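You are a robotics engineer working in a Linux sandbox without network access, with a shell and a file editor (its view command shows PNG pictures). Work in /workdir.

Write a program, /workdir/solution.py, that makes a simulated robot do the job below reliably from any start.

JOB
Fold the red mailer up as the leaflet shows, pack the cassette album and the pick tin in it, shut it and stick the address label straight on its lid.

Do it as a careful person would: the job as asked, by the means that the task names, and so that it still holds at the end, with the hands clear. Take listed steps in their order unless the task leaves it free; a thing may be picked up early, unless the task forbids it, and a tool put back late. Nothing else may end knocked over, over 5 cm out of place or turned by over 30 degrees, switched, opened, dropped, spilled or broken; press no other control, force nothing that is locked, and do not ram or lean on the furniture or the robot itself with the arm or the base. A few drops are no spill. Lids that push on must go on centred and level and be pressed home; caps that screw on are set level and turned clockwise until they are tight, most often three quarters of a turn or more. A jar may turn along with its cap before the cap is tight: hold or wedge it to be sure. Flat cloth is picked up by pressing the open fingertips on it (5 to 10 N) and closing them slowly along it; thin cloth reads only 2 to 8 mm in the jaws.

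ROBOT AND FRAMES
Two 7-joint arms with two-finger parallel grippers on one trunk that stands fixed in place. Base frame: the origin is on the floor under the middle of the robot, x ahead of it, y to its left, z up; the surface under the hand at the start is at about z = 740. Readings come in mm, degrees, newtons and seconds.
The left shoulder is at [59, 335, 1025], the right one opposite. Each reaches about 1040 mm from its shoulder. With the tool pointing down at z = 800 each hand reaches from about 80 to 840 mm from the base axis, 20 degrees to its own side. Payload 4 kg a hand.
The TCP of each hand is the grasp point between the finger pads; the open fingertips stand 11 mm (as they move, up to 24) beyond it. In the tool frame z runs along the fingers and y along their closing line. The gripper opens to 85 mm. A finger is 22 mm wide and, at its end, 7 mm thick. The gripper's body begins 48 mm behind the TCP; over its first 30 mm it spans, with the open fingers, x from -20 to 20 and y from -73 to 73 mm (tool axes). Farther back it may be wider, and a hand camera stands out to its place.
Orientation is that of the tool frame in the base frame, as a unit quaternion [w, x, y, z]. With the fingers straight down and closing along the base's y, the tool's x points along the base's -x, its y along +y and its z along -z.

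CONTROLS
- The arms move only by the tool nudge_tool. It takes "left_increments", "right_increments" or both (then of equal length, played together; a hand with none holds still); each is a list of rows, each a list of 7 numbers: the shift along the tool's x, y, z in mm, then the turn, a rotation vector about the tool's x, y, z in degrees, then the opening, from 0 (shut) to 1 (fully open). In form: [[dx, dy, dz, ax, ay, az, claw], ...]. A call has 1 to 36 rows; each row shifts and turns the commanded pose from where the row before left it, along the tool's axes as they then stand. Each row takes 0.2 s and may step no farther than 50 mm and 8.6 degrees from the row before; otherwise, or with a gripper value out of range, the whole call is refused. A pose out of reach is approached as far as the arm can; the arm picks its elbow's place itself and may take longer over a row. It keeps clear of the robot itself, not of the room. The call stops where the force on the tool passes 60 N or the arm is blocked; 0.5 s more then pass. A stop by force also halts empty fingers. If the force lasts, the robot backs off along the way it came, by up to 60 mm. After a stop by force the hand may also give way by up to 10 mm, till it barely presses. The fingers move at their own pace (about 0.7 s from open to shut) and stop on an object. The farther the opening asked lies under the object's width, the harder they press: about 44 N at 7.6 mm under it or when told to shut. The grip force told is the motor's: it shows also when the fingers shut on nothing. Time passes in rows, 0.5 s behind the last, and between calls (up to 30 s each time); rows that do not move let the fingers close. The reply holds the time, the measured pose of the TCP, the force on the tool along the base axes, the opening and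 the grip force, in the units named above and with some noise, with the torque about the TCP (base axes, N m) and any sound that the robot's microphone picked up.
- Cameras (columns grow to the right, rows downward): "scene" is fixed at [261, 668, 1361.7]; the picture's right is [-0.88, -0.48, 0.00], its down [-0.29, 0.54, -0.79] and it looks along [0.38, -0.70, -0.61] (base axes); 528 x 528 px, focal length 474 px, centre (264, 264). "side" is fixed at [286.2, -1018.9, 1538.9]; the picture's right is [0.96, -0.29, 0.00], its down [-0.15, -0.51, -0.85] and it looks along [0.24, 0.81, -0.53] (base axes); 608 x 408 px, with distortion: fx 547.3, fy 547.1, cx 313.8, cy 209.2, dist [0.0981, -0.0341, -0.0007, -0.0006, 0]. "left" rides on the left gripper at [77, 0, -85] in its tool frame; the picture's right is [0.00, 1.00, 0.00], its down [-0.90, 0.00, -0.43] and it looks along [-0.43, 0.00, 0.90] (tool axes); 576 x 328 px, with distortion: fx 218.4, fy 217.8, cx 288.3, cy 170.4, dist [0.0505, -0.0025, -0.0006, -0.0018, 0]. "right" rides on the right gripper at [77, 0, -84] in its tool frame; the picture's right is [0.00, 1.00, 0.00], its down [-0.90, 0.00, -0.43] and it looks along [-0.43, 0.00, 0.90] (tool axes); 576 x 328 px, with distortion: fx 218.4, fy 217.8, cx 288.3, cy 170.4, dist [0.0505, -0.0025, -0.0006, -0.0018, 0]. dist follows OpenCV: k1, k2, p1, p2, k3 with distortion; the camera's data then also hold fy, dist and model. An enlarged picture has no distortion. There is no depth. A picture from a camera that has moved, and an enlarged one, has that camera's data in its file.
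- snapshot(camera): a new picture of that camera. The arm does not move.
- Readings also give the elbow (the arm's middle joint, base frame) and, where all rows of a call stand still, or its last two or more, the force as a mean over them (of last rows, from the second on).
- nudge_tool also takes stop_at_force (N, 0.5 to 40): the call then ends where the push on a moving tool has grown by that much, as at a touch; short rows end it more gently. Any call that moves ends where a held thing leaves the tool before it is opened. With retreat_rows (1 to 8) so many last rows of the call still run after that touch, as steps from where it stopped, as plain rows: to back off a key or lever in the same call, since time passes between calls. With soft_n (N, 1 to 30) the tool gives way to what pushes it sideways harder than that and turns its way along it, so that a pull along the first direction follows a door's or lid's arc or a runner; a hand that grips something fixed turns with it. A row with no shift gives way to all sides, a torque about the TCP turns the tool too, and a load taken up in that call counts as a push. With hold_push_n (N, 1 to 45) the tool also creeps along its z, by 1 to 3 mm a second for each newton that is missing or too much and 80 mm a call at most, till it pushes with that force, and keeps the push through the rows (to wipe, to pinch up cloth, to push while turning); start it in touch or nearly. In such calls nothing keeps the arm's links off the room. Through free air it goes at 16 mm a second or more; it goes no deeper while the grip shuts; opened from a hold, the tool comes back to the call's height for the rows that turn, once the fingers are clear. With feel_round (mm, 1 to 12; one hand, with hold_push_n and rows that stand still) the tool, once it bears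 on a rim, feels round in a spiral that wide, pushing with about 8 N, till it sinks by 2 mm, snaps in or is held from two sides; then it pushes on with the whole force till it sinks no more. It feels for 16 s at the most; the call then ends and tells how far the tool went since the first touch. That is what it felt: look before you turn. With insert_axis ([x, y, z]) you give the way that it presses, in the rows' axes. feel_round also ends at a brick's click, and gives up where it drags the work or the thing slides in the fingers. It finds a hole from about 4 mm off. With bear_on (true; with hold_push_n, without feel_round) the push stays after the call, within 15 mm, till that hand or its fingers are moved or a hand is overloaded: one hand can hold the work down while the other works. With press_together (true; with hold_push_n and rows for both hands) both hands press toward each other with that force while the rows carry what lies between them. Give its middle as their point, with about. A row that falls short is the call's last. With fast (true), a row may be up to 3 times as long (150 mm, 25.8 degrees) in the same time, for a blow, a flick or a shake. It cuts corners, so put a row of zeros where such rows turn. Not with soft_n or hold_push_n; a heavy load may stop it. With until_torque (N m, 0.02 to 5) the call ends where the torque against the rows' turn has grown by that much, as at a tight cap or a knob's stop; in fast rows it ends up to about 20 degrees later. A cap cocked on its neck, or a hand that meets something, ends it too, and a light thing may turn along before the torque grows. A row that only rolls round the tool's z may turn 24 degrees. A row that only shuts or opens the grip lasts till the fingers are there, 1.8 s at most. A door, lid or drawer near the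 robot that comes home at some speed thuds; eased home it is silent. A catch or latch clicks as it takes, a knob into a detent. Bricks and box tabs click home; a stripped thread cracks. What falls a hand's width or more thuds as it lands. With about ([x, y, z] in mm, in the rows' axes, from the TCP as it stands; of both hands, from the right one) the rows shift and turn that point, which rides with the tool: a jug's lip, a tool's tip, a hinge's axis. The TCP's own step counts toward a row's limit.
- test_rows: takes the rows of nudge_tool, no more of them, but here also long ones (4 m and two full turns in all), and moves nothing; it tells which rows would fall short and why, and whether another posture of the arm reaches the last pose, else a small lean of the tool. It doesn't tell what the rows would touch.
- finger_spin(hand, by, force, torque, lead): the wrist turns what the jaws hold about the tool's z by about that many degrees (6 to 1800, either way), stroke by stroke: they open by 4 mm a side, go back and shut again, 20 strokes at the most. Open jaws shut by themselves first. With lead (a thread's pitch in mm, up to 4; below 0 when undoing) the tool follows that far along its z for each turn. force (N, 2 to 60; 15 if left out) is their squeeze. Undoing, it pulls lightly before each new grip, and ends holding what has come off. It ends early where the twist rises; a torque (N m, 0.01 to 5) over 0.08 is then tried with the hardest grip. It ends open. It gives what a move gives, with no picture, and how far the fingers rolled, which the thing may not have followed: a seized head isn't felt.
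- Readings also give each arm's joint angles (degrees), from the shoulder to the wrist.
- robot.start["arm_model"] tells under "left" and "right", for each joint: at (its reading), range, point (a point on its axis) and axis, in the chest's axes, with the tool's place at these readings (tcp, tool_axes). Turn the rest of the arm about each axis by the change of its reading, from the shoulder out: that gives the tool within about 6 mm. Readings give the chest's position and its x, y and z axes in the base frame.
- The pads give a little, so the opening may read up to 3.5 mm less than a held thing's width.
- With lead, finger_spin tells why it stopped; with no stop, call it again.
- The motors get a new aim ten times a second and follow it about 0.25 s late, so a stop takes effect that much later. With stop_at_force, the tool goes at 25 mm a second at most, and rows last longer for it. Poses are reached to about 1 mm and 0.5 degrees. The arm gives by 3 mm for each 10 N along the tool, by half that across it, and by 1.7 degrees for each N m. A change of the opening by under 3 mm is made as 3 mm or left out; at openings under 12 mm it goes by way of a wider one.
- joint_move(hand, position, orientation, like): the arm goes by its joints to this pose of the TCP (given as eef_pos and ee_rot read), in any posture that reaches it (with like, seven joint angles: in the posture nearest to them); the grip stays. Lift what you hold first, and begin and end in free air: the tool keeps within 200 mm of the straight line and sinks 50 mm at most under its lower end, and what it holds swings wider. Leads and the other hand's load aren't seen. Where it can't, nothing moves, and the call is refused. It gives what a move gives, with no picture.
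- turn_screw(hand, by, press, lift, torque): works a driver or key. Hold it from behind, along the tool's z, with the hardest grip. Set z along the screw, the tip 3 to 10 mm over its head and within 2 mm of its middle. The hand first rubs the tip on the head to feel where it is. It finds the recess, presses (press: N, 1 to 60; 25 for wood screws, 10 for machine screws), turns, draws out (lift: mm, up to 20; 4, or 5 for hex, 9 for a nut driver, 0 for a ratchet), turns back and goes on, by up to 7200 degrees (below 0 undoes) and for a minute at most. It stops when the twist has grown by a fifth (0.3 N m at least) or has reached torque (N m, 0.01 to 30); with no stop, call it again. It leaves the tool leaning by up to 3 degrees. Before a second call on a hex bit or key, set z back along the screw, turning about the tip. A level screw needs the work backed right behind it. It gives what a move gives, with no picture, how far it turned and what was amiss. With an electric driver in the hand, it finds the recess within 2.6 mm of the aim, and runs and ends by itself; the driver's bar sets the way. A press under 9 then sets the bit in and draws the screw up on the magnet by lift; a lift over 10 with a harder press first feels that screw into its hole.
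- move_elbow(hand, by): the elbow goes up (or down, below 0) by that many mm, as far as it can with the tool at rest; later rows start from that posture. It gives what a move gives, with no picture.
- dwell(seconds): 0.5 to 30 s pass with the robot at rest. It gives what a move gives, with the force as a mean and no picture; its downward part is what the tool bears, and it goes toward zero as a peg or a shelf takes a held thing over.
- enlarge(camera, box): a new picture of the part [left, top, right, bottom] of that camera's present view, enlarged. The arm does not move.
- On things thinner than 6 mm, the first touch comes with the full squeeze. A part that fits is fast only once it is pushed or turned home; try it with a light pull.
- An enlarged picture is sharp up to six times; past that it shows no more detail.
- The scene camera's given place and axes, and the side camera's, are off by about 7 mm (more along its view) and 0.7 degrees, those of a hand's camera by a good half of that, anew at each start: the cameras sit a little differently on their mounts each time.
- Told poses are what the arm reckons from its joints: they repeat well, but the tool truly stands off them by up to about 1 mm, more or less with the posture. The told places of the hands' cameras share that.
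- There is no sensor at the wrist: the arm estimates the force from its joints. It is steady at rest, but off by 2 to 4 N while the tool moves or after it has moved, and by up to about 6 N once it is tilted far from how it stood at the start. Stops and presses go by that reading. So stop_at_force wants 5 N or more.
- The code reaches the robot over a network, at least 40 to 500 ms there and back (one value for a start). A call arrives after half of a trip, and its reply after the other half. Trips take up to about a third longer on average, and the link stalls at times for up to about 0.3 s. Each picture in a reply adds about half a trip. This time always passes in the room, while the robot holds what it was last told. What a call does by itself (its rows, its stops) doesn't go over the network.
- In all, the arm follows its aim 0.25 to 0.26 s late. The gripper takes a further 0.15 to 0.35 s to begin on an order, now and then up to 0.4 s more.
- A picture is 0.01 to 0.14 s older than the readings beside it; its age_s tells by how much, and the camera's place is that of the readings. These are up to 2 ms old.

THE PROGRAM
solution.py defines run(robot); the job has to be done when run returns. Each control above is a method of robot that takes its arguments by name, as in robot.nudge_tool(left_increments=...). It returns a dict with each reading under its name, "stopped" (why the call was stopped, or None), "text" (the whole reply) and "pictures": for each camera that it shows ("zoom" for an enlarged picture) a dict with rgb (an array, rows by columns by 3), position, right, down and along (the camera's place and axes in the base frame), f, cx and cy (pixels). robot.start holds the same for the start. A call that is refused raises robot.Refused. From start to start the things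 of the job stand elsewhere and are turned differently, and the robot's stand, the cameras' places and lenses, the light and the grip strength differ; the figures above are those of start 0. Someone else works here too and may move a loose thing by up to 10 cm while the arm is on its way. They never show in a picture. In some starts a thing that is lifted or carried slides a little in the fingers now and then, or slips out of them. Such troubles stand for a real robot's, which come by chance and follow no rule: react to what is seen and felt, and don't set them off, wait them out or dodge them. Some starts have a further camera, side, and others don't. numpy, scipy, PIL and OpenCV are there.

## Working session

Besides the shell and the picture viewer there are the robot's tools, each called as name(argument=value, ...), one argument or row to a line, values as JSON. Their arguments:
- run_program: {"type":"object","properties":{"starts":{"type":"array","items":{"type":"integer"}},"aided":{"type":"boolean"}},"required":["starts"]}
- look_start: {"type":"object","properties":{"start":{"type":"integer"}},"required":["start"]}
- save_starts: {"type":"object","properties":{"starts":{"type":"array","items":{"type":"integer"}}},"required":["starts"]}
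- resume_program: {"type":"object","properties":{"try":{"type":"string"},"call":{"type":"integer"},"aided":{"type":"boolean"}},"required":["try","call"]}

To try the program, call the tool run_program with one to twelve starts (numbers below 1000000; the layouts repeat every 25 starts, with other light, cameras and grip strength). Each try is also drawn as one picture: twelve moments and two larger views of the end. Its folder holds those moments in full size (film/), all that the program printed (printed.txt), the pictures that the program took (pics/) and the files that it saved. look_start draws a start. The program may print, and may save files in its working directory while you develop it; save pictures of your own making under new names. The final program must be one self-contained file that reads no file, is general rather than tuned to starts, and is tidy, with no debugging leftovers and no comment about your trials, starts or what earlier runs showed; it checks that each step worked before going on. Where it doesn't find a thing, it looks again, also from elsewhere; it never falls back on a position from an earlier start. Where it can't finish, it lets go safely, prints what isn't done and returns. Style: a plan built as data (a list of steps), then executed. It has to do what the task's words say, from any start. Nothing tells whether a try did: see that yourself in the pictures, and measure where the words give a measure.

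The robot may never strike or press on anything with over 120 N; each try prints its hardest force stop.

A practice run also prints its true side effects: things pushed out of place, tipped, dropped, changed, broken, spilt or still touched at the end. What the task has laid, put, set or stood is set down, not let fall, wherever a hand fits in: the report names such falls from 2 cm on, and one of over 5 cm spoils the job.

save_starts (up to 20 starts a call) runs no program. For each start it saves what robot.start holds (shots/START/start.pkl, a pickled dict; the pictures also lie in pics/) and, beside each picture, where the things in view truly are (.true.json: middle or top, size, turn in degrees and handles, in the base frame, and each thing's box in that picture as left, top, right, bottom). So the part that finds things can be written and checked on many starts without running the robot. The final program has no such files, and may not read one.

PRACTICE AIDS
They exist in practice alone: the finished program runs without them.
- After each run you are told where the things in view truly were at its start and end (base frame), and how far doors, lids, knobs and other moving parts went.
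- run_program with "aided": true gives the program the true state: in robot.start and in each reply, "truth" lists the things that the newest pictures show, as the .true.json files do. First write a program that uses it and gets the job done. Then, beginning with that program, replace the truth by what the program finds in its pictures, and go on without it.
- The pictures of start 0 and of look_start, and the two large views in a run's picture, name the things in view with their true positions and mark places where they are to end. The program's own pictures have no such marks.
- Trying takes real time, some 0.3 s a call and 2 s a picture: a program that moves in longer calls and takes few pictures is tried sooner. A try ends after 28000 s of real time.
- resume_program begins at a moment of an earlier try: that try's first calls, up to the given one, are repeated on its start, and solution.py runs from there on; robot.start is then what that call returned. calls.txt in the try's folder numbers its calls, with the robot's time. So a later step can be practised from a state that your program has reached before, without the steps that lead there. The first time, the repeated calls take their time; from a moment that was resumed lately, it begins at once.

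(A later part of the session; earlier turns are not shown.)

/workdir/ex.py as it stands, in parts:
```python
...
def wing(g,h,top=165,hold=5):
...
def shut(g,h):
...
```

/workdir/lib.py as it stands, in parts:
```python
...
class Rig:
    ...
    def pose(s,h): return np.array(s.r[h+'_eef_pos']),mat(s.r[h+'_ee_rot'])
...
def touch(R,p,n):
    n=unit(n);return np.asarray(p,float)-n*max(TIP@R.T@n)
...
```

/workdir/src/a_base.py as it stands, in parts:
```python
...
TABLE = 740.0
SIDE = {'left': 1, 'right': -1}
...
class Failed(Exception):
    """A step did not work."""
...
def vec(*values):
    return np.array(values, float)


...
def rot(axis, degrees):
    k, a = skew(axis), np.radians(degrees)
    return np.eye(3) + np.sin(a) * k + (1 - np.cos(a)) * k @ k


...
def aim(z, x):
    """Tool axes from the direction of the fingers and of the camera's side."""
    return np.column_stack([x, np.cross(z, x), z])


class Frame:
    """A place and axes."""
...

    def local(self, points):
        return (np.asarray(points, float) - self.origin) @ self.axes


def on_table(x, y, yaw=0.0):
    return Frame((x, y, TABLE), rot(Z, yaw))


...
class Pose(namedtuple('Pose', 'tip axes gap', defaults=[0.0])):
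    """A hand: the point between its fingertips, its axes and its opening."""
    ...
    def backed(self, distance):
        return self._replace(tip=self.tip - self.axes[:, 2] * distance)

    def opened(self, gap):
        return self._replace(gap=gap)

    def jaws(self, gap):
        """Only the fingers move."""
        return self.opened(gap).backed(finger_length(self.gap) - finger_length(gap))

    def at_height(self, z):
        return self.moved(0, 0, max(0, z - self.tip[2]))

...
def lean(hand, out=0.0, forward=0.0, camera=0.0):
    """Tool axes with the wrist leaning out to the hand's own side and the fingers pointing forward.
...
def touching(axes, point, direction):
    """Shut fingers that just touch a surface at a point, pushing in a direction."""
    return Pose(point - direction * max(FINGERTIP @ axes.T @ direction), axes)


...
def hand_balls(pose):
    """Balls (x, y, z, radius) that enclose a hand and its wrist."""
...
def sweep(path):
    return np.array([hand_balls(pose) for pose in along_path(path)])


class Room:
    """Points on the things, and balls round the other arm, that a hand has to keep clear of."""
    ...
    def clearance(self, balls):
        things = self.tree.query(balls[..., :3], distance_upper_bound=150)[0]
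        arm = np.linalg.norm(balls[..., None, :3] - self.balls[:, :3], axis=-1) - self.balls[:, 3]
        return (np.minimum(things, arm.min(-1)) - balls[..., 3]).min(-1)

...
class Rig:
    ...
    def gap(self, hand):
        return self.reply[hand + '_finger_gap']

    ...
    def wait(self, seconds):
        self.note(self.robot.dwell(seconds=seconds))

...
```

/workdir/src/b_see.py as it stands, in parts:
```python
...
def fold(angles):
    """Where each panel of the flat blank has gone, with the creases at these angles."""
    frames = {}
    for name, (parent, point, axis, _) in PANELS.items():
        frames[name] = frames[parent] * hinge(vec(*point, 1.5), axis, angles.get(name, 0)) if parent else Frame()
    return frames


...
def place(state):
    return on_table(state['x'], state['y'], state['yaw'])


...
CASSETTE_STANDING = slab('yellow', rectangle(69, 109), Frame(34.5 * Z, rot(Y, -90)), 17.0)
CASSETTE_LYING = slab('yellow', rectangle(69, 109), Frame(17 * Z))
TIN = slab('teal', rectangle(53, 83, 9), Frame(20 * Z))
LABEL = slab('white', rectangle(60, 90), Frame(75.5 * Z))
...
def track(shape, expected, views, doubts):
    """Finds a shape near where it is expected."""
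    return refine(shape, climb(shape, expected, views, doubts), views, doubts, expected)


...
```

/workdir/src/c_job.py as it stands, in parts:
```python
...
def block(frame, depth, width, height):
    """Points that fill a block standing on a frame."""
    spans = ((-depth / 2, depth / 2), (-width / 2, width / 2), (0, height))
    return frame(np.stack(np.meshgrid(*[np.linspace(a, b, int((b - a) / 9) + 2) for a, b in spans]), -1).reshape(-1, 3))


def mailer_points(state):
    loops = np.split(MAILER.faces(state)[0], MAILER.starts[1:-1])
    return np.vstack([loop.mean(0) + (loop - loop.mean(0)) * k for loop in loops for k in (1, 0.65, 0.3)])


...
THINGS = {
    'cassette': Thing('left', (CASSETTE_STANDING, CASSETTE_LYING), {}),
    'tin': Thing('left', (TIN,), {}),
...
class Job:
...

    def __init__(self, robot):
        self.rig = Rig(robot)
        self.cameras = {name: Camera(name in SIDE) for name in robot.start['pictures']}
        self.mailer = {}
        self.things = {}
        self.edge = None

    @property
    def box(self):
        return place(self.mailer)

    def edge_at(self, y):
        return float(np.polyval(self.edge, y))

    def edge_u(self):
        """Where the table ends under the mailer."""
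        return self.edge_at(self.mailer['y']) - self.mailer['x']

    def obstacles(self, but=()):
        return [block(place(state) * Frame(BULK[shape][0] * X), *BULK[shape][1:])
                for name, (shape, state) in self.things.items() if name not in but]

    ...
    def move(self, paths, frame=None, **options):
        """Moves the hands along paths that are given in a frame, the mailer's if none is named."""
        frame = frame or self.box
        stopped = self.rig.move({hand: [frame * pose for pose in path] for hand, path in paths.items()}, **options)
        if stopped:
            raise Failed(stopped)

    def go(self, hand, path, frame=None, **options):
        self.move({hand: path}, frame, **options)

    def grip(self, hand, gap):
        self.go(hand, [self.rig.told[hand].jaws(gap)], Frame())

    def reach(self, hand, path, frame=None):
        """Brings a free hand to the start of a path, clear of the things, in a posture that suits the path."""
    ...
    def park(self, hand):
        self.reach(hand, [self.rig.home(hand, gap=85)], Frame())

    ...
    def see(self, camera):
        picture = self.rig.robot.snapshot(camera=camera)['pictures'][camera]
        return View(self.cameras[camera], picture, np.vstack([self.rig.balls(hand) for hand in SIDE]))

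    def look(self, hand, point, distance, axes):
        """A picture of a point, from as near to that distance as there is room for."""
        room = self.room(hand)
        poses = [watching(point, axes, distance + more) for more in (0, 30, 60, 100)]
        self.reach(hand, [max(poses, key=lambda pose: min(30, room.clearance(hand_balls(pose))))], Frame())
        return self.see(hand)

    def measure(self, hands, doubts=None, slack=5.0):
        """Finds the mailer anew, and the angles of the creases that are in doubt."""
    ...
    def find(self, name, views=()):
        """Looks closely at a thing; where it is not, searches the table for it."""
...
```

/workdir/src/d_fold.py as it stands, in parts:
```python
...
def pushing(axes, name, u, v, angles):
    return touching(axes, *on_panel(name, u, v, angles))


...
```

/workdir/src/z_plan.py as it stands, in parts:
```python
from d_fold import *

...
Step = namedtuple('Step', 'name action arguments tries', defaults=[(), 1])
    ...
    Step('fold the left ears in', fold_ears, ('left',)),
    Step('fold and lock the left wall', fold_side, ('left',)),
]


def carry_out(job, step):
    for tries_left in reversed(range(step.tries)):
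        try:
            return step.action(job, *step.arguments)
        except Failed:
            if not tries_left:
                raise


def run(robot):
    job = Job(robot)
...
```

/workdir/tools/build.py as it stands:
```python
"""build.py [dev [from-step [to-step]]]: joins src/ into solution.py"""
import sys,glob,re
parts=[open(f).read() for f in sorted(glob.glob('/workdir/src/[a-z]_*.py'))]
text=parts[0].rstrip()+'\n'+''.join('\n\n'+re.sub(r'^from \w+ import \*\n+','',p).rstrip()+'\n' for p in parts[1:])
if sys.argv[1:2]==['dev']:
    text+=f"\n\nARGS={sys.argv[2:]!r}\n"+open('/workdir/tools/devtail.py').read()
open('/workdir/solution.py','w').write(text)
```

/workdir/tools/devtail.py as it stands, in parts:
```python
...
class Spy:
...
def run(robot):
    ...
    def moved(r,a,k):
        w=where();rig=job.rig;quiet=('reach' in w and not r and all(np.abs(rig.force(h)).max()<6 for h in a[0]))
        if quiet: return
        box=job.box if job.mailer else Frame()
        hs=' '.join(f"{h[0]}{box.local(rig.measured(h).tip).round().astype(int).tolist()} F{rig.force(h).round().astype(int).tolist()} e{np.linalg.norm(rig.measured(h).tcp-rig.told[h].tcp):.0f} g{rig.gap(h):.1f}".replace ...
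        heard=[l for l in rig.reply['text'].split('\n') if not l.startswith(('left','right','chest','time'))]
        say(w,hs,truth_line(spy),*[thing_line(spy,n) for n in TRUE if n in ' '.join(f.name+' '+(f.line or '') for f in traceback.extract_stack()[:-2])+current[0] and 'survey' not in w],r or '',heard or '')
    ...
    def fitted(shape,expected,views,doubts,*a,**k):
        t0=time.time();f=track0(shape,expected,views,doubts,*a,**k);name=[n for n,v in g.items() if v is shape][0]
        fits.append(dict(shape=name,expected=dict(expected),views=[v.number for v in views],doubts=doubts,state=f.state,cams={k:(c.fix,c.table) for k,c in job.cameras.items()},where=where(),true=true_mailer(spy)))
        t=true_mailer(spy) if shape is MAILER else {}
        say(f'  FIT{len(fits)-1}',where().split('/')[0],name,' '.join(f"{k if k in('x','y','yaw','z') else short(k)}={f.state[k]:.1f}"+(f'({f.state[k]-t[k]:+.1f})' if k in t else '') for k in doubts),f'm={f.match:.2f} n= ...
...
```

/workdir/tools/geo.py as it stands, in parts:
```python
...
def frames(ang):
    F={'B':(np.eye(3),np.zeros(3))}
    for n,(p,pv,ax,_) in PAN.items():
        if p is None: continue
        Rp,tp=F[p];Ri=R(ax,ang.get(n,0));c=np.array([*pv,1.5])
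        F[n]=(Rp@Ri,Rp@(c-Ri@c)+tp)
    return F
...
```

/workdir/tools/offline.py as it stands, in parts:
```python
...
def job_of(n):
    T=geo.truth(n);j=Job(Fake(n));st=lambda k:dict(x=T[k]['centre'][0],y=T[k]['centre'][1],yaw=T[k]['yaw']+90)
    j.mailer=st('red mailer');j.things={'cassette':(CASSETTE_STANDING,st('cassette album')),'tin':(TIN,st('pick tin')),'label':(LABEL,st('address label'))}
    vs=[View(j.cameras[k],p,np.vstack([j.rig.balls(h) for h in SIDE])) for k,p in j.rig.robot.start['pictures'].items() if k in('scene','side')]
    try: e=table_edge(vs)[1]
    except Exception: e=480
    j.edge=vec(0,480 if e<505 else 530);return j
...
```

View /workdir/view/sheet.png

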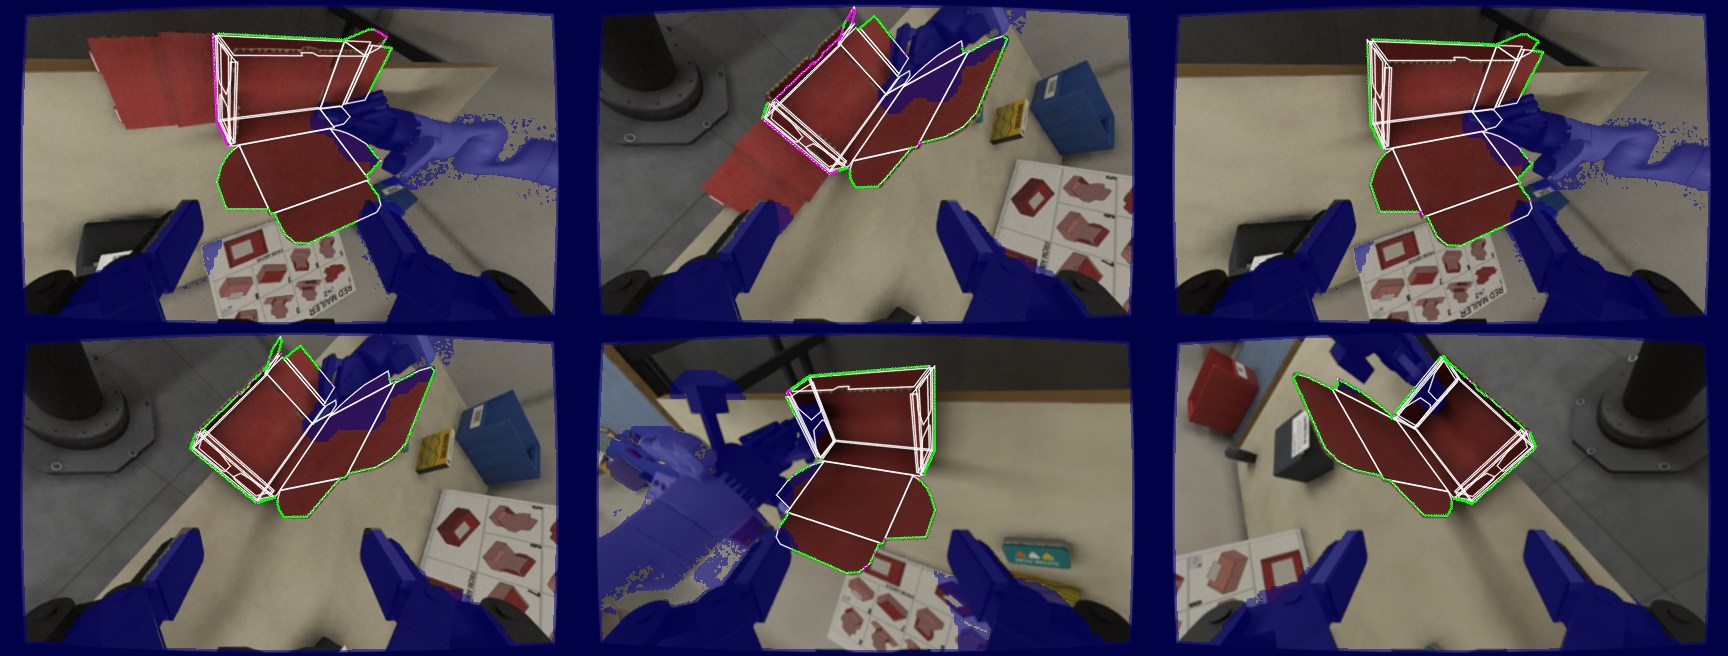

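```bash
cd /workdir; cat > src/e_pack.py <<'E'
from d_fold import *


# ---------------------------------------------------------------------------------------------
# Packing
# ---------------------------------------------------------------------------------------------

ACROSS = lean('left', 0, 0, 90)
Item = namedtuple('Item', 'shape width floor')
ITEMS = {'cassette': Item(CASSETTE_LYING, 69, 3), 'tin': Item(TIN, 53, 20)}
LID_BACK = {'back': 84, 'lid': -31}


def tilted_cassette(angle, gap, lift=0.0):
    """Fingers on the faces of the standing cassette, which leans on its near edge by an angle."""
    return Frame(vec(-8.5, 0, lift), rot(Y, -angle)) * Pose(vec(8.5, 0, 47), ACROSS, gap)


def laying_path():
    """Leans the cassette far over, then lowers its top on the lower finger and draws that out."""
    def lower_finger(x, z, angle):
        axes = rot(Y, -angle) @ ACROSS
        return Pose(vec(x, 0, z) + 11 * rot(Y, -angle) @ X, axes, 22)

    return [tilted_cassette(62, 8, 8), tilted_cassette(62, 8), tilted_cassette(62, 22), lower_finger(-63.5, 24, 62),
            lower_finger(-70.5, 10, 45), lower_finger(-88.5, 10, 45), lower_finger(-108, 100, 45)]


def over_item(width, tilt=0.0):
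    """Fingers at the sides of a flat thing, with their tips just clear of what it lies on."""
    return Frame(vec(-width / 2, 0, 0), rot(Y, -tilt)) * Pose(vec(width / 2, 0, 3), ACROSS, width)


def least_tilt(job, paths):
    """Of paths that lean more and more, the first that the left arm reaches with ease."""
    def ease(path):
        postures = job.rig.arms['left'].postures(path[0])
        return min(8, max(job.rig.ease('left', path, postures))) if len(postures) else -99

    return max(paths, key=lambda tilt: ease(paths[tilt]))


def packing_spot(job):
    """A place well on the table where the opened box is out of the hands' way."""
    grips = [place(state) * (tilted_cassette(15, 75) if shape is CASSETTE_STANDING else over_item(85))
             for name, (shape, state) in job.things.items() if name in ITEMS]
    hands = np.vstack([sweep([pose.moved(0, 0, 100), pose]).reshape(-1, 4) for pose in grips])
    things = Room(job.obstacles())

    def merit(state):
        points = mailer_points(state)
        room = min(things.tree.query(points)[0].min(), Room([points]).clearance(hands),
                   things.clearance(sweep([place(state) * lid_grip('right', -35, 70, out) for out in (130, 0)])).min())
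        return min(35, room) - abs(state['y'] + 20) / 12

    return max(({**job.mailer, **LID_BACK, 'x': job.edge_at(y) + 80, 'y': y, 'yaw': 0} for y in range(-140, 101, 10)), key=merit)


def move_inward(job):
    """The right hand, which has the wall, slides the box away from the table's edge."""
    spot, held = packing_spot(job), job.rig.told['right']
    wall = Pose(job.box.local(held.tip), job.box.axes.T @ held.axes)
    job.go('right', [wall.moved(0, 0, 7)], mm=3)
    job.mailer.update({key: spot[key] for key in ('x', 'y', 'yaw')})
    job.go('right', [wall.moved(0, 0, 7), wall], mm=8, deg=2)
    job.measure(['left'], {'back': 3, 'lid': 4})
    if job.edge_u() > -62:
        raise Failed("the box still hangs over the table's edge")


def lean_lid_back(job):
    """Bends the lid back, so that a hand has room over the box."""
    def pushed(angle):
        frame = fold({'back': 85, 'lid': angle})['lid']
        return touching(lean('left', 25, 25), frame((175, 35, 3)), -frame.axes[:, 2])

    start = max(20, job.mailer['lid'] + 20)
    path = [pushed(start).moved(-20, 50, 30)] + [pushed(angle) for angle in np.arange(start, -61, -10)]
    job.reach('left', path)
    job.go('left', path[1:], mm=10)
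    job.rig.wait(4)
    job.go('left', [pushed(-40), pushed(-20), pushed(0), pushed(0).moved(-40, 60, 60)])
    wall = job.rig.told['right'].moved(0, 0, 4)
    job.go('right', [wall.opened(gap) for gap in (0, 10, 20, 30, 30)] + [wall.opened(30).moved(0, 0, 80)], Frame())
    job.mailer.update(LID_BACK)
    job.measure(SIDE, {'back': 3, 'lid': 10})
    job.park('right')
    if job.mailer['lid'] > -18:
        raise Failed('the lid does not stay back')


def laying_spot(job):
    """Free table near the cassette where it can be laid down and taken again from above."""
    state = job.things['cassette'][1]
    room = Room(job.obstacles(['cassette']) + [mailer_points(job.mailer)])
    lying = Frame(-43 * X)
    points = block(lying, 69, 109, 69)
    balls = np.vstack([sweep(laying_path()).reshape(-1, 4), hand_balls(lying * over_item(69).jaws(85)),
                       np.column_stack([points, np.zeros(len(points))])])

    def merit(spot):
        frame = on_table(*spot)
        return (min(30, room.clearance(np.column_stack([frame(balls[:, :3]), balls[:, 3]])))
                - np.hypot(spot[0] - state['x'], spot[1] - state['y']) / 25 - abs(spot[2]) / 10)

    near = int(job.edge_at(250)) + 130
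    return on_table(*max(((x, y, yaw) for x in range(760, near, -25) for y in range(80, 440, 25) for yaw in (-20, 0, 20)), key=merit))


def holds(job, width):
    return abs(job.rig.gap('left') - width + 1) < 4


def lay_cassette(job):
    """The cassette stands on its edge, and is too tall for the box that way."""
    for _ in range(5):
        shape, state = job.find('cassette')
        if shape is CASSETTE_LYING:
            return
        here, there, path = place(state), laying_spot(job), laying_path()
        tilt = least_tilt(job, {tilt: [here * tilted_cassette(tilt, 75, lift) for lift in (70, 0)] for tilt in (0, 12, 24)})
        grip = tilted_cassette(tilt, 50 + tilt)
        job.reach('left', [here * grip.moved(0, 0, 70), here * grip] + [there * pose for pose in path], Frame())
        if job.feel('left', [here * grip], mm=10):
            job.go('left', [job.rig.told['left'].moved(0, 0, 70)], Frame())
            continue
        job.go('left', [tilted_cassette(tilt, gap) for gap in (*range(40 + tilt, 15, -8), 8, 8, 8)], here)
        between = np.linspace(here.origin, there.origin, 12)
        lift = 8 if np.linalg.norm(between - place(job.things['tin'][1]).origin, axis=1).min() > 125 else 30
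        if holds(job, 17) and job.carry('left', [here * tilted_cassette(tilt, 8, lift), there * tilted_cassette(tilt, 8, lift),
                                                 there * path[0]], mm=25, deg=5) and holds(job, 17):
            job.feel('left', [there * path[1]], mm=3)
            job.grip('left', 22)
            job.go('left', path[3:6], there, mm=3, deg=3)
            job.go('left', path[6:], there)
            job.things['cassette'] = CASSETTE_LYING, dict(zip(('x', 'y', 'yaw'), (*there(-43 * X)[:2], there.yaw)))
        else:
            job.grip('left', 70)
            job.go('left', [job.rig.told['left'].moved(0, 0, 90)], Frame())
    raise Failed('the cassette does not lie down')


def is_packed(job, name):
    """Looks into the box from above."""
    item = ITEMS[name]
    views = [job.look('left', job.box((0, v, 20)), 270, job.box.axes @ lean('left', 12 + v / 2, 0, 90)) for v in (-10, 20)]
    expected = {**{key: job.mailer[key] for key in ('x', 'y', 'yaw')}, 'z': item.floor}
    fit = track(item.shape, expected, views, {'x': 8, 'y': 15, 'yaw': 8, 'z': 5})
    return fit.match > 0.5 and fit.count > 30 and fit.state['z'] < item.floor + 8


def take(job, name):
    """Takes a flat thing across its width.  Returns the hand's pose on it, or None."""
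    item = ITEMS[name]
    shape, state = job.find(name)
    if shape is not item.shape:
        return None
    tilt = least_tilt(job, {tilt: [place(state) * over_item(item.width, tilt).moved(0, 0, z) for z in (80, 0)] for tilt in (0, 6, 12)})
    grip = over_item(item.width, tilt)
    above = grip.jaws(85).moved(0, 0, 55)
    job.reach('left', [place(state) * above, place(state) * grip, job.box * over_item(item.width).moved(0, 0, 65)], Frame())
    fit = track(shape, state, [job.see('left')], {'x': 2, 'y': 2, 'yaw': 2})
    if not fit.good or job.feel('left', [place(fit.state) * grip.jaws(85)], mm=10):
        job.go('left', [place(state) * above], Frame())
        return None
    job.go('left', [grip.jaws(item.width + more) for more in (6, 0, -4, -8, -8, -8)], place(fit.state))
    return job.rig.told['left']


def pack(job, name):
    """Carries a thing low to the box, over its left wall, and sets it down inside."""
    item = ITEMS[name]
    for _ in range(5):
        job.measure(['left'], {'back': 2, 'lid': 5})
        held = take(job, name)
        if held is None:
            if name == 'cassette':
                lay_cassette(job)
            continue
        grip = over_item(item.width).jaws(item.width - 8)
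        beside, over, inside = (job.box * grip.moved(*shift) for shift in ((-15, 165, 28), (0, 0, 64), (0, 0, item.floor)))
        way = [held.moved(0, 0, 28), beside, beside.moved(0, 0, 36), over, over.moved(0, 0, -20)]
        if holds(job, item.width) and job.carry('left', way, mm=25) and holds(job, item.width):
            job.feel('left', [inside], mm=5)
            job.grip('left', item.width + 5)
        else:
            job.grip('left', item.width + 5)
        job.go('left', [job.rig.told['left'].at_height(TABLE + 75)], Frame(), mm=12)
        job.go('left', [job.rig.told['left'].moved(-10, 0, 60)], Frame())
        if is_packed(job, name):
            del job.things[name]
            return
    raise Failed(f'the {name} is not in the box')
E
cat > src/f_shut.py <<'E'
from e_pack import *


# ---------------------------------------------------------------------------------------------
# Shutting.  The lid's angle is 0 when it stands upright and 90 when it is shut.
# ---------------------------------------------------------------------------------------------

def lid_frame(angle):
    """Origin on the lid's crease, z along the lid, x out of its top."""
    return Frame((58.5, 0, 52.5), rot(Y, -angle))


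def lid_angle(job):
    return job.mailer['back'] + job.mailer['lid'] - 90


def lid_grip(hand, angle, gap, out=0.0):
    return lid_frame(angle) * Pose(vec(0, SIDE[hand] * 32, 96), lean(hand, 68, 0, 90), gap).backed(out)


def wing_push(hand, angle):
    axes = rot(Z, SIDE[hand] * 20) @ lean(hand, 68, 0, 90)
    return pushing(axes, f'{hand} wing', 158, SIDE[hand] * 107, {'back': 90, f'{hand} wing': angle}).moved(4.5, 0, 0)


def wing_pinch(angle, v, gap, off=-1.5):
    """The left hand's fingers either side of the lid and its folded wing."""
    return lid_frame(angle) * Pose(vec(off, v, 66 + (v - 52) * 0.27), lean('left', 75, 0, 90), gap)


def flap_guide(angle, bend):
    """The right hand's fingers on the outside of the tuck flap."""
    axes = lean('right', 20, np.interp(angle, [0, 65], [0, 28]))
    flap = lid_frame(angle) * Frame(104 * Z, rot(Y, -bend))
    push = -flap.axes[:, 0]
    corner = -11 * axes[:, 0] * np.interp(angle + bend, [60, 100], [-1, 1])
    return touching(axes, flap((1.5, 0, 28)) - corner + push * (corner @ push), push)


def lid_press(angle):
    frame = lid_frame(angle)
    return touching(lean('right', 20), frame((1.5, -10, 85)), -frame.axes[:, 0])


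def hold_lid(job):
    """The right hand takes the lid by its upper corner and stands it upright."""
    job.measure(SIDE, {'back': 3, 'lid': 6})
    back = lid_angle(job)
    path = [lid_grip('right', back, 70, 130), lid_grip('right', back, 70)]
    path += [lid_grip('right', back * share, gap) for share, gap in ((0.9, 50), (0.66, 30), (0.36, 16), (0, 8))]
    job.reach('right', path + [wing_push('right', angle) for angle in (-30, 60, 155)])
    job.go('right', path[1:2], mm=15)
    job.go('right', path[2:] + [lid_grip('right', 0, 0)] * 4, mm=6, deg=4)
    if not 1.5 < job.rig.gap('right') < 6:
        raise Failed('the lid is not in the fingers')
    job.mailer['lid'] = 90 - job.mailer['back']
    job.measure(['left'], {'back': 3, 'lid': 4})


def bend_wing(job, hand, far, seconds, then=()):
    path = [wing_push(hand, -30).moved(0, SIDE[hand] * 90, 70)] + [wing_push(hand, a) for a in np.linspace(-30, far, 16)]
    job.reach(hand, path + list(then))
    job.go(hand, path[1:], mm=10)
    job.rig.wait(seconds)
    job.go(hand, [wing_push(hand, angle) for angle in range(130, 49, -20)] + [Pose(vec(25, SIDE[hand] * 125, 115), path[0].axes)])
    job.mailer[f'{hand} wing'] = 0.58 * far


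def fold_left_wing(job):
    """Bends the wing in and pinches it flat on the lid; from here on the left hand has the lid."""
    bend_wing(job, 'left', 130, 0.5, [wing_pinch(0, 110, 34), wing_pinch(0, 52, 0), wing_pinch(72, 52, 0), wing_pinch(72, 100, 12)])
    job.go('left', [wing_pinch(0, v, 34, -12) for v in (110, 110, 110, 80, 54)], mm=8)
    job.go('left', [wing_pinch(0, 52, gap, 5 - gap / 2) for gap in (28, 22, 16, 8)] + [wing_pinch(0, 52, 0)] * 3, mm=5)
    if not 4.5 < job.rig.gap('left') < 14:
        raise Failed('the left wing is not in the fingers')
    job.go('right', [lid_grip('right', 0, gap) for gap in (10, 20, 30)] + [lid_grip('right', 0, 30, 120)], mm=15)
    job.mailer['left wing'] = 170


def fold_right_wing(job):
    bend_wing(job, 'right', 155, 5)
    job.measure(['right'], {'back': 3, 'lid': 4, 'right wing': 12})


def shut_lid(job):
    """Both hands swing the lid down, the right one keeping the flap bent in till it is behind the front wall."""
    bend = [flap_guide(0, angle) for angle in np.linspace(-30, 118, 16)]
    way_in = [Pose(vec(*tip), lean('right', 20)) for tip in ((20, -170, 190), (110, -120, 220))]
    job.reach('right', way_in + bend + [flap_guide(72, 118)])
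    job.go('right', way_in[1:] + bend[:1])
    job.go('right', bend[1:], mm=8)
    for angles, mm in ((range(4, 61, 4), 8), ((64, 68, 72), 4)):
        job.move({'left': [wing_pinch(angle, 52, 0) for angle in angles], 'right': [flap_guide(angle, 118) for angle in angles]}, mm=mm)
    last = flap_guide(72, 118)
    job.go('right', [last.moved(-10, 0, 4), last.moved(-22, 0, 10), Pose(vec(-80, -30, 110), last.axes)], mm=4)
    job.go('right', [Pose(vec(-40, -10, 125), lean('right', 20)), lid_press(60)])
    job.go('right', [lid_press(73)], mm=4)
    job.go('left', [wing_pinch(72, 52, 12, -3)] * 3)
    job.go('left', [wing_pinch(72, v, 12, -3) for v in (66, 80, 100)], mm=5)
    job.go('right', [lid_press(angle) for angle in (80, 88, 91)], mm=3)
    job.go('left', [wing_pinch(60, 200, 12)])
    job.rig.wait(25)
    job.go('right', [lid_press(80)], mm=3)
    job.go('right', [lid_press(60), Pose(vec(0, -100, 150), lean('right', 20))], mm=15)
    job.mailer.update({'back': 86, 'lid': 94, 'flap': 95, 'left wing': 95, 'right wing': 95})
    job.measure(SIDE, {'back': 3, 'lid': 8})
    if lid_angle(job) < 86:
        raise Failed('the lid does not stay shut')
E
cat > src/g_label.py <<'E'
from f_shut import *


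# ---------------------------------------------------------------------------------------------
# The label.  Its frame has y along its long side; the edge at -x hangs over the feeder.
# ---------------------------------------------------------------------------------------------

LID_MIDDLE = vec(4, 0, 54)
PEEL = ((0, 4, 18), (2, 10, 28), (6, 20, 35), (13, 35, 35), (22, 52, 35), (33, 70, 35), (45, 95, 35), (45, 115, 30))


def label_grip(heading, gap):
    """Level fingers, one over the other, on the near right corner of the label."""
    return Pose(vec(-10 - 11 * np.sin(np.radians(heading)), -32, 0), rot(Z, heading) @ aim(X, -Y), gap)


def pitched(pose, angle):
    """The fingers pointing down by an angle."""
    return pose._replace(axes=rot(-pose.axes[:, 0], angle) @ pose.axes)


def peeling_path(heading):
    grip = label_grip(heading, 30).moved(0, 0, -1)
    way_in = [pitched(pose, 8) for pose in (grip.backed(50).moved(0, 0, 120), grip.backed(50).moved(0, 0, 8), grip)]
    return way_in + [Frame(grip.tip + [0, y, z], rot(X, 8 - tilt)) * pitched(Pose(vec(0, 0, 0), grip.axes), 8) for y, z, tilt in PEEL]


def peel_label(job):
    """Takes the label by its overhanging corner and peels it off along its length."""
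    for _ in range(4):
        state = job.find('label')[1]
        frame = LABEL.frames(state)[0]

        def ease(heading):
            path = [frame * pose for pose in peeling_path(heading)]
            postures = job.rig.arms['right'].postures(path[0])
            return min(10, max(job.rig.ease('right', path, postures))) if len(postures) else -99

        heading = max((75, 60, 45, 30, 15), key=ease)
        path = peeling_path(heading)
        job.reach('right', path, frame)
        job.go('right', path[1:2], frame, mm=20)
        job.go('right', path[2:3], frame, mm=8)
        job.go('right', [path[2].opened(gap) for gap in (20, 12, 6, 0, 0, 0)], frame)
        job.go('right', path[3:], frame, mm=4, deg=4)
        job.heading = heading
        return
    raise Failed('the label does not come off the feeder')


def stick_label(job):
    """Lays the label's far end on the lid and dabs it down, then the rest."""
    grip = label_grip(job.heading, 0)

    def lowered(slope, height, tilt=None, gap=0.0, back=0.0):
        end = Frame(LID_MIDDLE + [0, 45, height], rot(X, -slope))
        tip = end(grip.backed(back).tip - [0, 45, 0])
        return Pose(tip, rot(X, -(slope if tilt is None else tilt)) @ grip.axes, gap)

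    def dab(v, lean_out=12):
        on = touching(lean('left', lean_out), LID_MIDDLE + [0, v, 0], -Z)
        job.go('left', [on.moved(0, 0, 8)], mm=15)
        job.go('left', [on.moved(0, 0, -5)], mm=3)
        job.go('left', [on.moved(0, 0, 8)], mm=5)

    job.measure(['left'], {'back': 2, 'lid': 3})
    job.reach('right', [lowered(15, 70), lowered(8.5, 0, 24)])
    job.go('right', [lowered(15, 25)], mm=8)
    job.see('left')
    job.reach('left', [Pose(LID_MIDDLE + [0, 60, 70], lean('left', 12))])
    job.go('right', [lowered(15, 6), lowered(12, -1, 20)], mm=3)
    dab(36)
    job.go('right', [lowered(9.5, 0, 24)], mm=3)
    dab(14)
    job.go('right', [lowered(10.5, 0, 24, 12)] * 4)
    job.go('right', [lowered(10.5, 0, 24, 12, back) for back in (8, 16, 30)], mm=3)
    job.go('right', [lowered(10.5, 40, 24, 12, 100)])
    for v in (-4, -20, -37):
        dab(v, 0)
    job.go('left', [Pose(LID_MIDDLE + [0, 0, 100], lean('left'))])
    job.park('right')
    job.measure(['left'], {'back': 2, 'lid': 3})


def withdraw(job):
    for hand in SIDE:
        job.park(hand)
E
python3 - <<'E'
s=open('/workdir/src/z_plan.py').read()
s=s.replace("from d_fold import *","from g_label import *")
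s=s.replace('''fold_side, ('left',)),
''','''fold_side, ('left',)),
    Step('move the box in from the edge', move_inward),
    Step('lean the lid back', lean_lid_back),
    Step('lay the cassette flat', lay_cassette),
    Step('pack the cassette', pack, ('cassette',)),
    Step('pack the tin', pack, ('tin',)),
    Step('hold the lid upright', hold_lid),
    Step("fold the lid's left wing in", fold_left_wing),
    Step("fold the lid's right wing in", fold_right_wing),
    Step('tuck the flap in and shut the lid', shut_lid),
    Step('peel the label off', peel_label),
    Step('stick the label on the lid', stick_label),
    Step('take the hands away', withdraw),
''')
open('/workdir/src/z_plan.py','w').write(s)
s=open('/workdir/src/c_job.py').read()
s=s.replace('''    def grip(self, hand, gap):''','''    def feel(self, hand, path, **options):
        """Moves along a path, in the base frame, as far as a touch.  Returns whether there was one."""
        return bool(self.rig.move({hand: path}, stop_at_force=9, **options))

    def carry(self, hand, path, **options):
        """Carries a thing along a path in the base frame.  Returns whether it got to the end."""
        return not self.rig.move({hand: path}, carrying=True, **options)

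    def grip(self, hand, gap):''')
open('/workdir/src/c_job.py','w').write(s)
s=open('/workdir/src/a_base.py').read()
s=s.replace('''    def local(self, points):''','''    @property
    def yaw(self):
        return np.degrees(np.arctan2(self.axes[1, 0], self.axes[0, 0]))

    def local(self, points):''')
open('/workdir/src/a_base.py','w').write(s)
s=open('/workdir/src/e_pack.py').read()
s=s.replace('''        room = min(things.tree.query(points)[0].min(), Room([points]).clearance(hands),
                   things.clearance(sweep([place(state) * lid_grip('right', -35, 70, out) for out in (130, 0)])).min())
        return min(35, room) - abs(state['y'] + 20) / 12''','''        return min(35, things.tree.query(points)[0].min(), Room([points]).clearance(hands)) - abs(state['y'] + 10) / 12''')
open('/workdir/src/e_pack.py','w').write(s)
s=open('/workdir/tools/devtail.py').read()
s=s.replace("doubts=doubts,state=f.state,","doubts=doubts,state=dict(f.state),")
open('/workdir/tools/devtail.py','w').write(s)
E
cat > tools/off2.py <<'E'
from offline import *
for n in map(int,sys.argv[1:]) if sys.argv[1:] else range(25):
    j=job_of(n);t=time.time()
    for h in SIDE: j.rig.reply=dict(j.rig.reply)
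    j.rig.balls=lambda h:np.array([[0,0,0,0.]])
    j.mailer.update({f'{h} {p}':90 for h in SIDE for p in('front ear','back ear','outer','ridge','inner')},front=90)
    j.mailer=packing_spot(j);box=Room([mailer_points(j.mailer)]);things=Room(j.obstacles());F=j.box
    c=lambda room,path:min(99,round(float(room.clearance(sweep(path)).min())))
    here=place(j.things['cassette'][1]);there=laying_spot(j);t1=time.time()-t
    def ease(h,path):
        q=j.rig.arms[h].postures(path[0]);return round(max(j.rig.ease(h,path,q))) if len(q) else -99
    ec=[ease('left',[here*tilted_cassette(a,75,l) for l in(70,0)]) for a in(0,12,24)]
    et=[ease('left',[place(j.things['tin'][1])*over_item(53,a).moved(0,0,z) for z in(80,0)]) for a in(0,6,12)]
    L=LABEL.frames(j.things['label'][1])[0]
    el=[ease('right',[L*p for p in peeling_path(a)]) for a in(75,60,45,30,15)]
    room=Room(j.obstacles(['cassette'])+[mailer_points(j.mailer)])
    print(n,F.origin[:2],'box',round(things.tree.query(mailer_points(j.mailer))[0].min()),'pick',c(box,[here*tilted_cassette(12,62,l) for l in(70,0)]),'Rlid',c(things,[F*lid_grip('right',-37,70,o) for o in(130,0)]+[F*wing_push('right',a) for a in(-30,60,155)]),
      'lay',there.origin[:2],round(there.yaw),c(room,[there*p for p in laying_path()]),ease('left',[there*p for p in laying_path()]),ease('left',[there*Frame(-43*X)*over_item(69).moved(0,0,z) for z in(60,0)]),'cas',ec,'tin',et,'lab',el,round(t1,1),flush=True)
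E
python3 tools/build.py dev from=071 to=19; (cd tools; python3 off2.py)
```

```text
0 [560. -10.] box 125 pick 95 Rlid 19 lay [760. 380.] 0 37 23 30 cas [13, 30, 30] tin [30, 30, 30] lab [21, 7, -99, -99, -99] 1.5
1 [560. -10.] box 118 pick 99 Rlid 30 lay [735. 430.] 0 40 21 30 cas [30, 30, 30] tin [30, 30, 30] lab [0, 23, 29, 23, 10] 1.2
2 [560. -10.] box 103 pick 99 Rlid 35 lay [760. 230.] 0 32 25 30 cas [-99, 30, 30] tin [30, 30, 30] lab [30, 30, 27, 15, 13] 1.6
3 [610. -10.] box 131 pick 81 Rlid 32 lay [710. 230.] 0 54 16 30 cas [13, 30, 30] tin [30, 30, 30] lab [12, 30, 30, 24, 12] 1.0
4 [560. -10.] box 134 pick 50 Rlid 60 lay [760. 405.] 0 39 24 30 cas [26, 30, 30] tin [30, 30, 30] lab [30, 30, 30, 20, 10] 1.1
5 [610. -40.] box 83 pick 49 Rlid 69 lay [760. 280.] 0 40 23 30 cas [-99, -99, -99] tin [30, 30, 30] lab [30, 30, 29, 16, 10] 0.9
6 [610. -80.] box 99 pick 44 Rlid 58 lay [760. 180.] 0 73 28 30 cas [13, 30, 30] tin [30, 30, 30] lab [30, 30, 28, 17, 14] 1.6
7 [560. -10.] box 78 pick 99 Rlid 33 lay [760. 255.] 0 30 24 30 cas [30, 30, 30] tin [30, 30, 30] lab [30, 30, 19, 8, 7] 1.3
8 [560. -10.] box 103 pick 99 Rlid 39 lay [760. 405.] 0 80 24 30 cas [-99, 30, 30] tin [30, 30, 30] lab [30, 23, 11, 7, 13] 1.9
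9 [560. -10.] box 94 pick 99 Rlid 45 lay [760. 405.] 0 32 24 30 cas [-99, 30, 30] tin [30, 30, 30] lab [30, 30, 19, 8, 6] 1.2
10 [560. -10.] box 162 pick 99 Rlid 67 lay [735. 380.] 0 88 18 30 cas [-99, 27, 30] tin [26, 30, 30] lab [-51, 30, 30, 30, 25] 2.1
11 [560. -10.] box 125 pick 99 Rlid 45 lay [760. 380.] 0 91 23 30 cas [-99, 23, 30] tin [30, 30, 30] lab [-99, 24, 30, 30, 21] 1.8
12 [560. -10.] box 134 pick 99 Rlid 59 lay [735. 430.] 0 37 21 30 cas [30, 30, 30] tin [30, 30, 30] lab [25, 10, -99, -99, 9] 1.3
13 [560. -10.] box 94 pick 57 Rlid 43 lay [760. 230.] 0 32 25 30 cas [26, 30, 30] tin [30, 30, 30] lab [7, 30, 30, 29, 19] 1.3
14 [560. -10.] box 104 pick 47 Rlid 59 lay [760. 305.] -20 29 27 30 cas [30, 30, 30] tin [30, 30, 30] lab [30, 30, 22, 17, 20] 1.5
15 [610. -10.] box 94 pick 97 Rlid 40 lay [685. 230.] 0 58 13 30 cas [-99, -99, 30] tin [30, 30, 30] lab [-99, -99, 28, 30, 30] 1.5
16 [610. -10.] box 103 pick 65 Rlid 29 lay [760. 255.] 0 36 24 30 cas [-99, 18, 30] tin [30, 30, 30] lab [30, 30, 28, 15, 4] 1.1
17 [560. -10.] box 143 pick 99 Rlid 54 lay [660. 255.] 0 78 7 30 cas [-99, -99, 30] tin [30, 30, 30] lab [-99, -99, -99, 30, 30] 2.1
18 [560. -10.] box 127 pick 71 Rlid 38 lay [760. 380.] 0 35 23 30 cas [-99, 30, 30] tin [30, 30, 30] lab [18, 25, 28, 15, 2] 1.5
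19 [560. -10.] box 156 pick 99 Rlid 58 lay [660. 230.] 0 54 9 30 cas [-99, 25, 30] tin [30, 30, 30] lab [30, 25, 17, 18, 27] 1.7
20 [560. -10.] box 115 pick 60 Rlid 64 lay [760. 230.] 0 32 25 30 cas [7, 30, 30] tin [30, 30, 30] lab [26, 9, -99, -99, -99] 1.3
21 [610. -10.] box 142 pick 80 Rlid 56 lay [685. 230.] 0 58 13 30 cas [-99, 15, 30] tin [16, 30, 30] lab [-99, -99, 30, 30, 30] 1.6
22 [560. -10.] box 80 pick 56 Rlid 27 lay [685. 255.] 0 76 11 30 cas [30, 30, 30] tin [30, 30, 30] lab [30, 30, 16, 8, 10] 2.2
23 [610. -10.] box 118 pick 73 Rlid 27 lay [710. 180.] -20 32 18 30 cas [9, 30, 30] tin [30, 30, 30] lab [-99, 20, 28, 30, 17] 0.9
24 [560. -10.] box 146 pick 99 Rlid 54 lay [760. 230.] 0 32 25 30 cas [30, 30, 30] tin [30, 30, 30] lab [30, 20, 12, 13, 23] 1.3
```

resume_program(
  try="071_start8",
  call=192,
  aided=true,
)

```text
start 8: the program ran to its end; ended at 740 s after 89 calls; force stops 0; side effects: order box lid is still touched; order box flap is still touched; picture: runs/072_start8/film.png
truly, at the start (base frame, mm): red mailer middle [601.0, 23.0, 741.0], turned -89.0 degrees; cassette album middle [824.0, 297.0, 774.0], turned -81.0 degrees; red mailer inside top [605.0, 23.0, 743.0], turned -89.0 degrees; pick tin middle [722.0, 261.0, 750.0], turned -66.0 degrees; address label middle [732.0, -233.0, 816.0], turned -115.0 degrees; red mailer right inner wall middle [604.0, -148.0, 741.0], turned to 0.0 degrees (shut 90.0, open 0.0); red mailer right front ear middle [525.0, -87.0, 741.0], turned to -0.0 degrees (shut 90.0, open 0.0); red mailer right wall top middle [603.0, -120.0, 741.0], turned to 0.0 degrees (shut 90.0, open 0.0); red mailer right outer wall middle [603.0, -91.0, 741.0], turned to -0.0 degrees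 (shut 90.0, open 0.0); red mailer right back ear middle [681.0, -85.0, 741.0], turned to 0.0 degrees (shut 90.0, open 0.0); red mailer front wall middle [522.0, 22.0, 741.0], turned to 0.0 degrees (shut 90.0, open 0.0); red mailer left front ear middle [522.0, 130.0, 741.0], turned to -0.0 degrees (shut 90.0, open 0.0); red mailer left inner wall middle [599.0, 194.0, 741.0], turned to 0.0 degrees (shut 90.0, open 0.0); red mailer left wall top middle [599.0, 166.0, 741.0], turned to 0.0 degrees (shut 90.0, open 0.0); red mailer left outer wall middle [600.0, 137.0, 741.0], turned to -0.0 degrees (shut 90.0, open 0.0); label feeder middle [780.0, -256.0, 777.0], turned -115.0 degrees
truly, at the end (base frame, mm): red mailer middle [542.0, -9.0, 741.0], turned -95.0 degrees; cassette album middle [542.0, -12.0, 751.0], turned -94.0 degrees; red mailer inside top [546.0, -10.0, 743.0], turned -95.0 degrees; pick tin middle [543.0, -11.0, 770.0], turned -95.0 degrees; address label middle [732.0, -233.0, 816.0], turned -115.0 degrees; red mailer tuck flap middle [630.0, -17.0, 916.0], turned to 2.1 degrees (shut 90.0, open 0.0); red mailer right lid wing middle [606.0, -111.0, 844.0], turned to 0.0 degrees (shut 90.0, open 0.0); red mailer lid middle [613.0, -15.0, 843.0], turned to -7.3 degrees (shut 90.0, open 0.0); red mailer right wall top middle [535.0, -94.0, 793.0], turned to 88.6 degrees (shut 90.0, open 0.0); red mailer back wall middle [599.0, -14.0, 767.0], turned to 83.9 degrees (shut 90.0, open 0.0); red mailer right back ear middle [568.0, -97.0, 768.0], turned to 89.4 degrees (shut 90.0, open 0.0); red mailer left lid wing middle [621.0, 80.0, 845.0], turned to 2.4 degrees (shut 90.0, open 0.0); red mailer right inner wall middle [535.0, -91.0, 768.0],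 turned to 90.6 degrees (shut 90.0, open 0.0); red mailer right outer wall middle [535.0, -98.0, 767.0], turned to 89.4 degrees (shut 90.0, open 0.0); red mailer left wall top middle [549.0, 76.0, 793.0], turned to 89.8 degrees (shut 90.0, open 0.0); red mailer right front ear middle [503.0, -92.0, 767.0], turned to 89.4 degrees (shut 90.0, open 0.0)
truly, parts that move: red mailer right inner wall turns from 90 (shut) to 0 (open) degrees: 0 at the start, 0 to 108.8 on the way, 90.6 at the end; red mailer right front ear turns from 90 (shut) to 0 (open) degrees: -0 at the start, -20.2 to 154.8 on the way, 89.4 at the end; red mailer right wall top turns from 90 (shut) to 0 (open) degrees: 0 at the start, 0 to 93.2 on the way, 88.6 at the end; red mailer right outer wall turns from 90 (shut) to 0 (open) degrees: -0 at the start, -0 to 90.5 on the way, 89.4 at the end; red mailer right back ear turns from 90 (shut) to 0 (open) degrees: 0 at the start, 0 to 171 on the way, 89.4 at the end; red mailer front wall turns from 90 (shut) to 0 (open) degrees: 0 at the start, 0 to 92.6 on the way, 86.4 at the end; red mailer left front ear turns from 90 (shut) to 0 (open) degrees: -0 at the start, -20.2 to 162.6 on the way, 89.4 at the end; red mailer left inner wall turns from 90 (shut) to 0 (open) degrees: 0 at the start, 0 to 108.9 on the way, 89.4 at the end
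failed at 16 hold the lid upright: the lid is not in the fingers 740s real 183s
```

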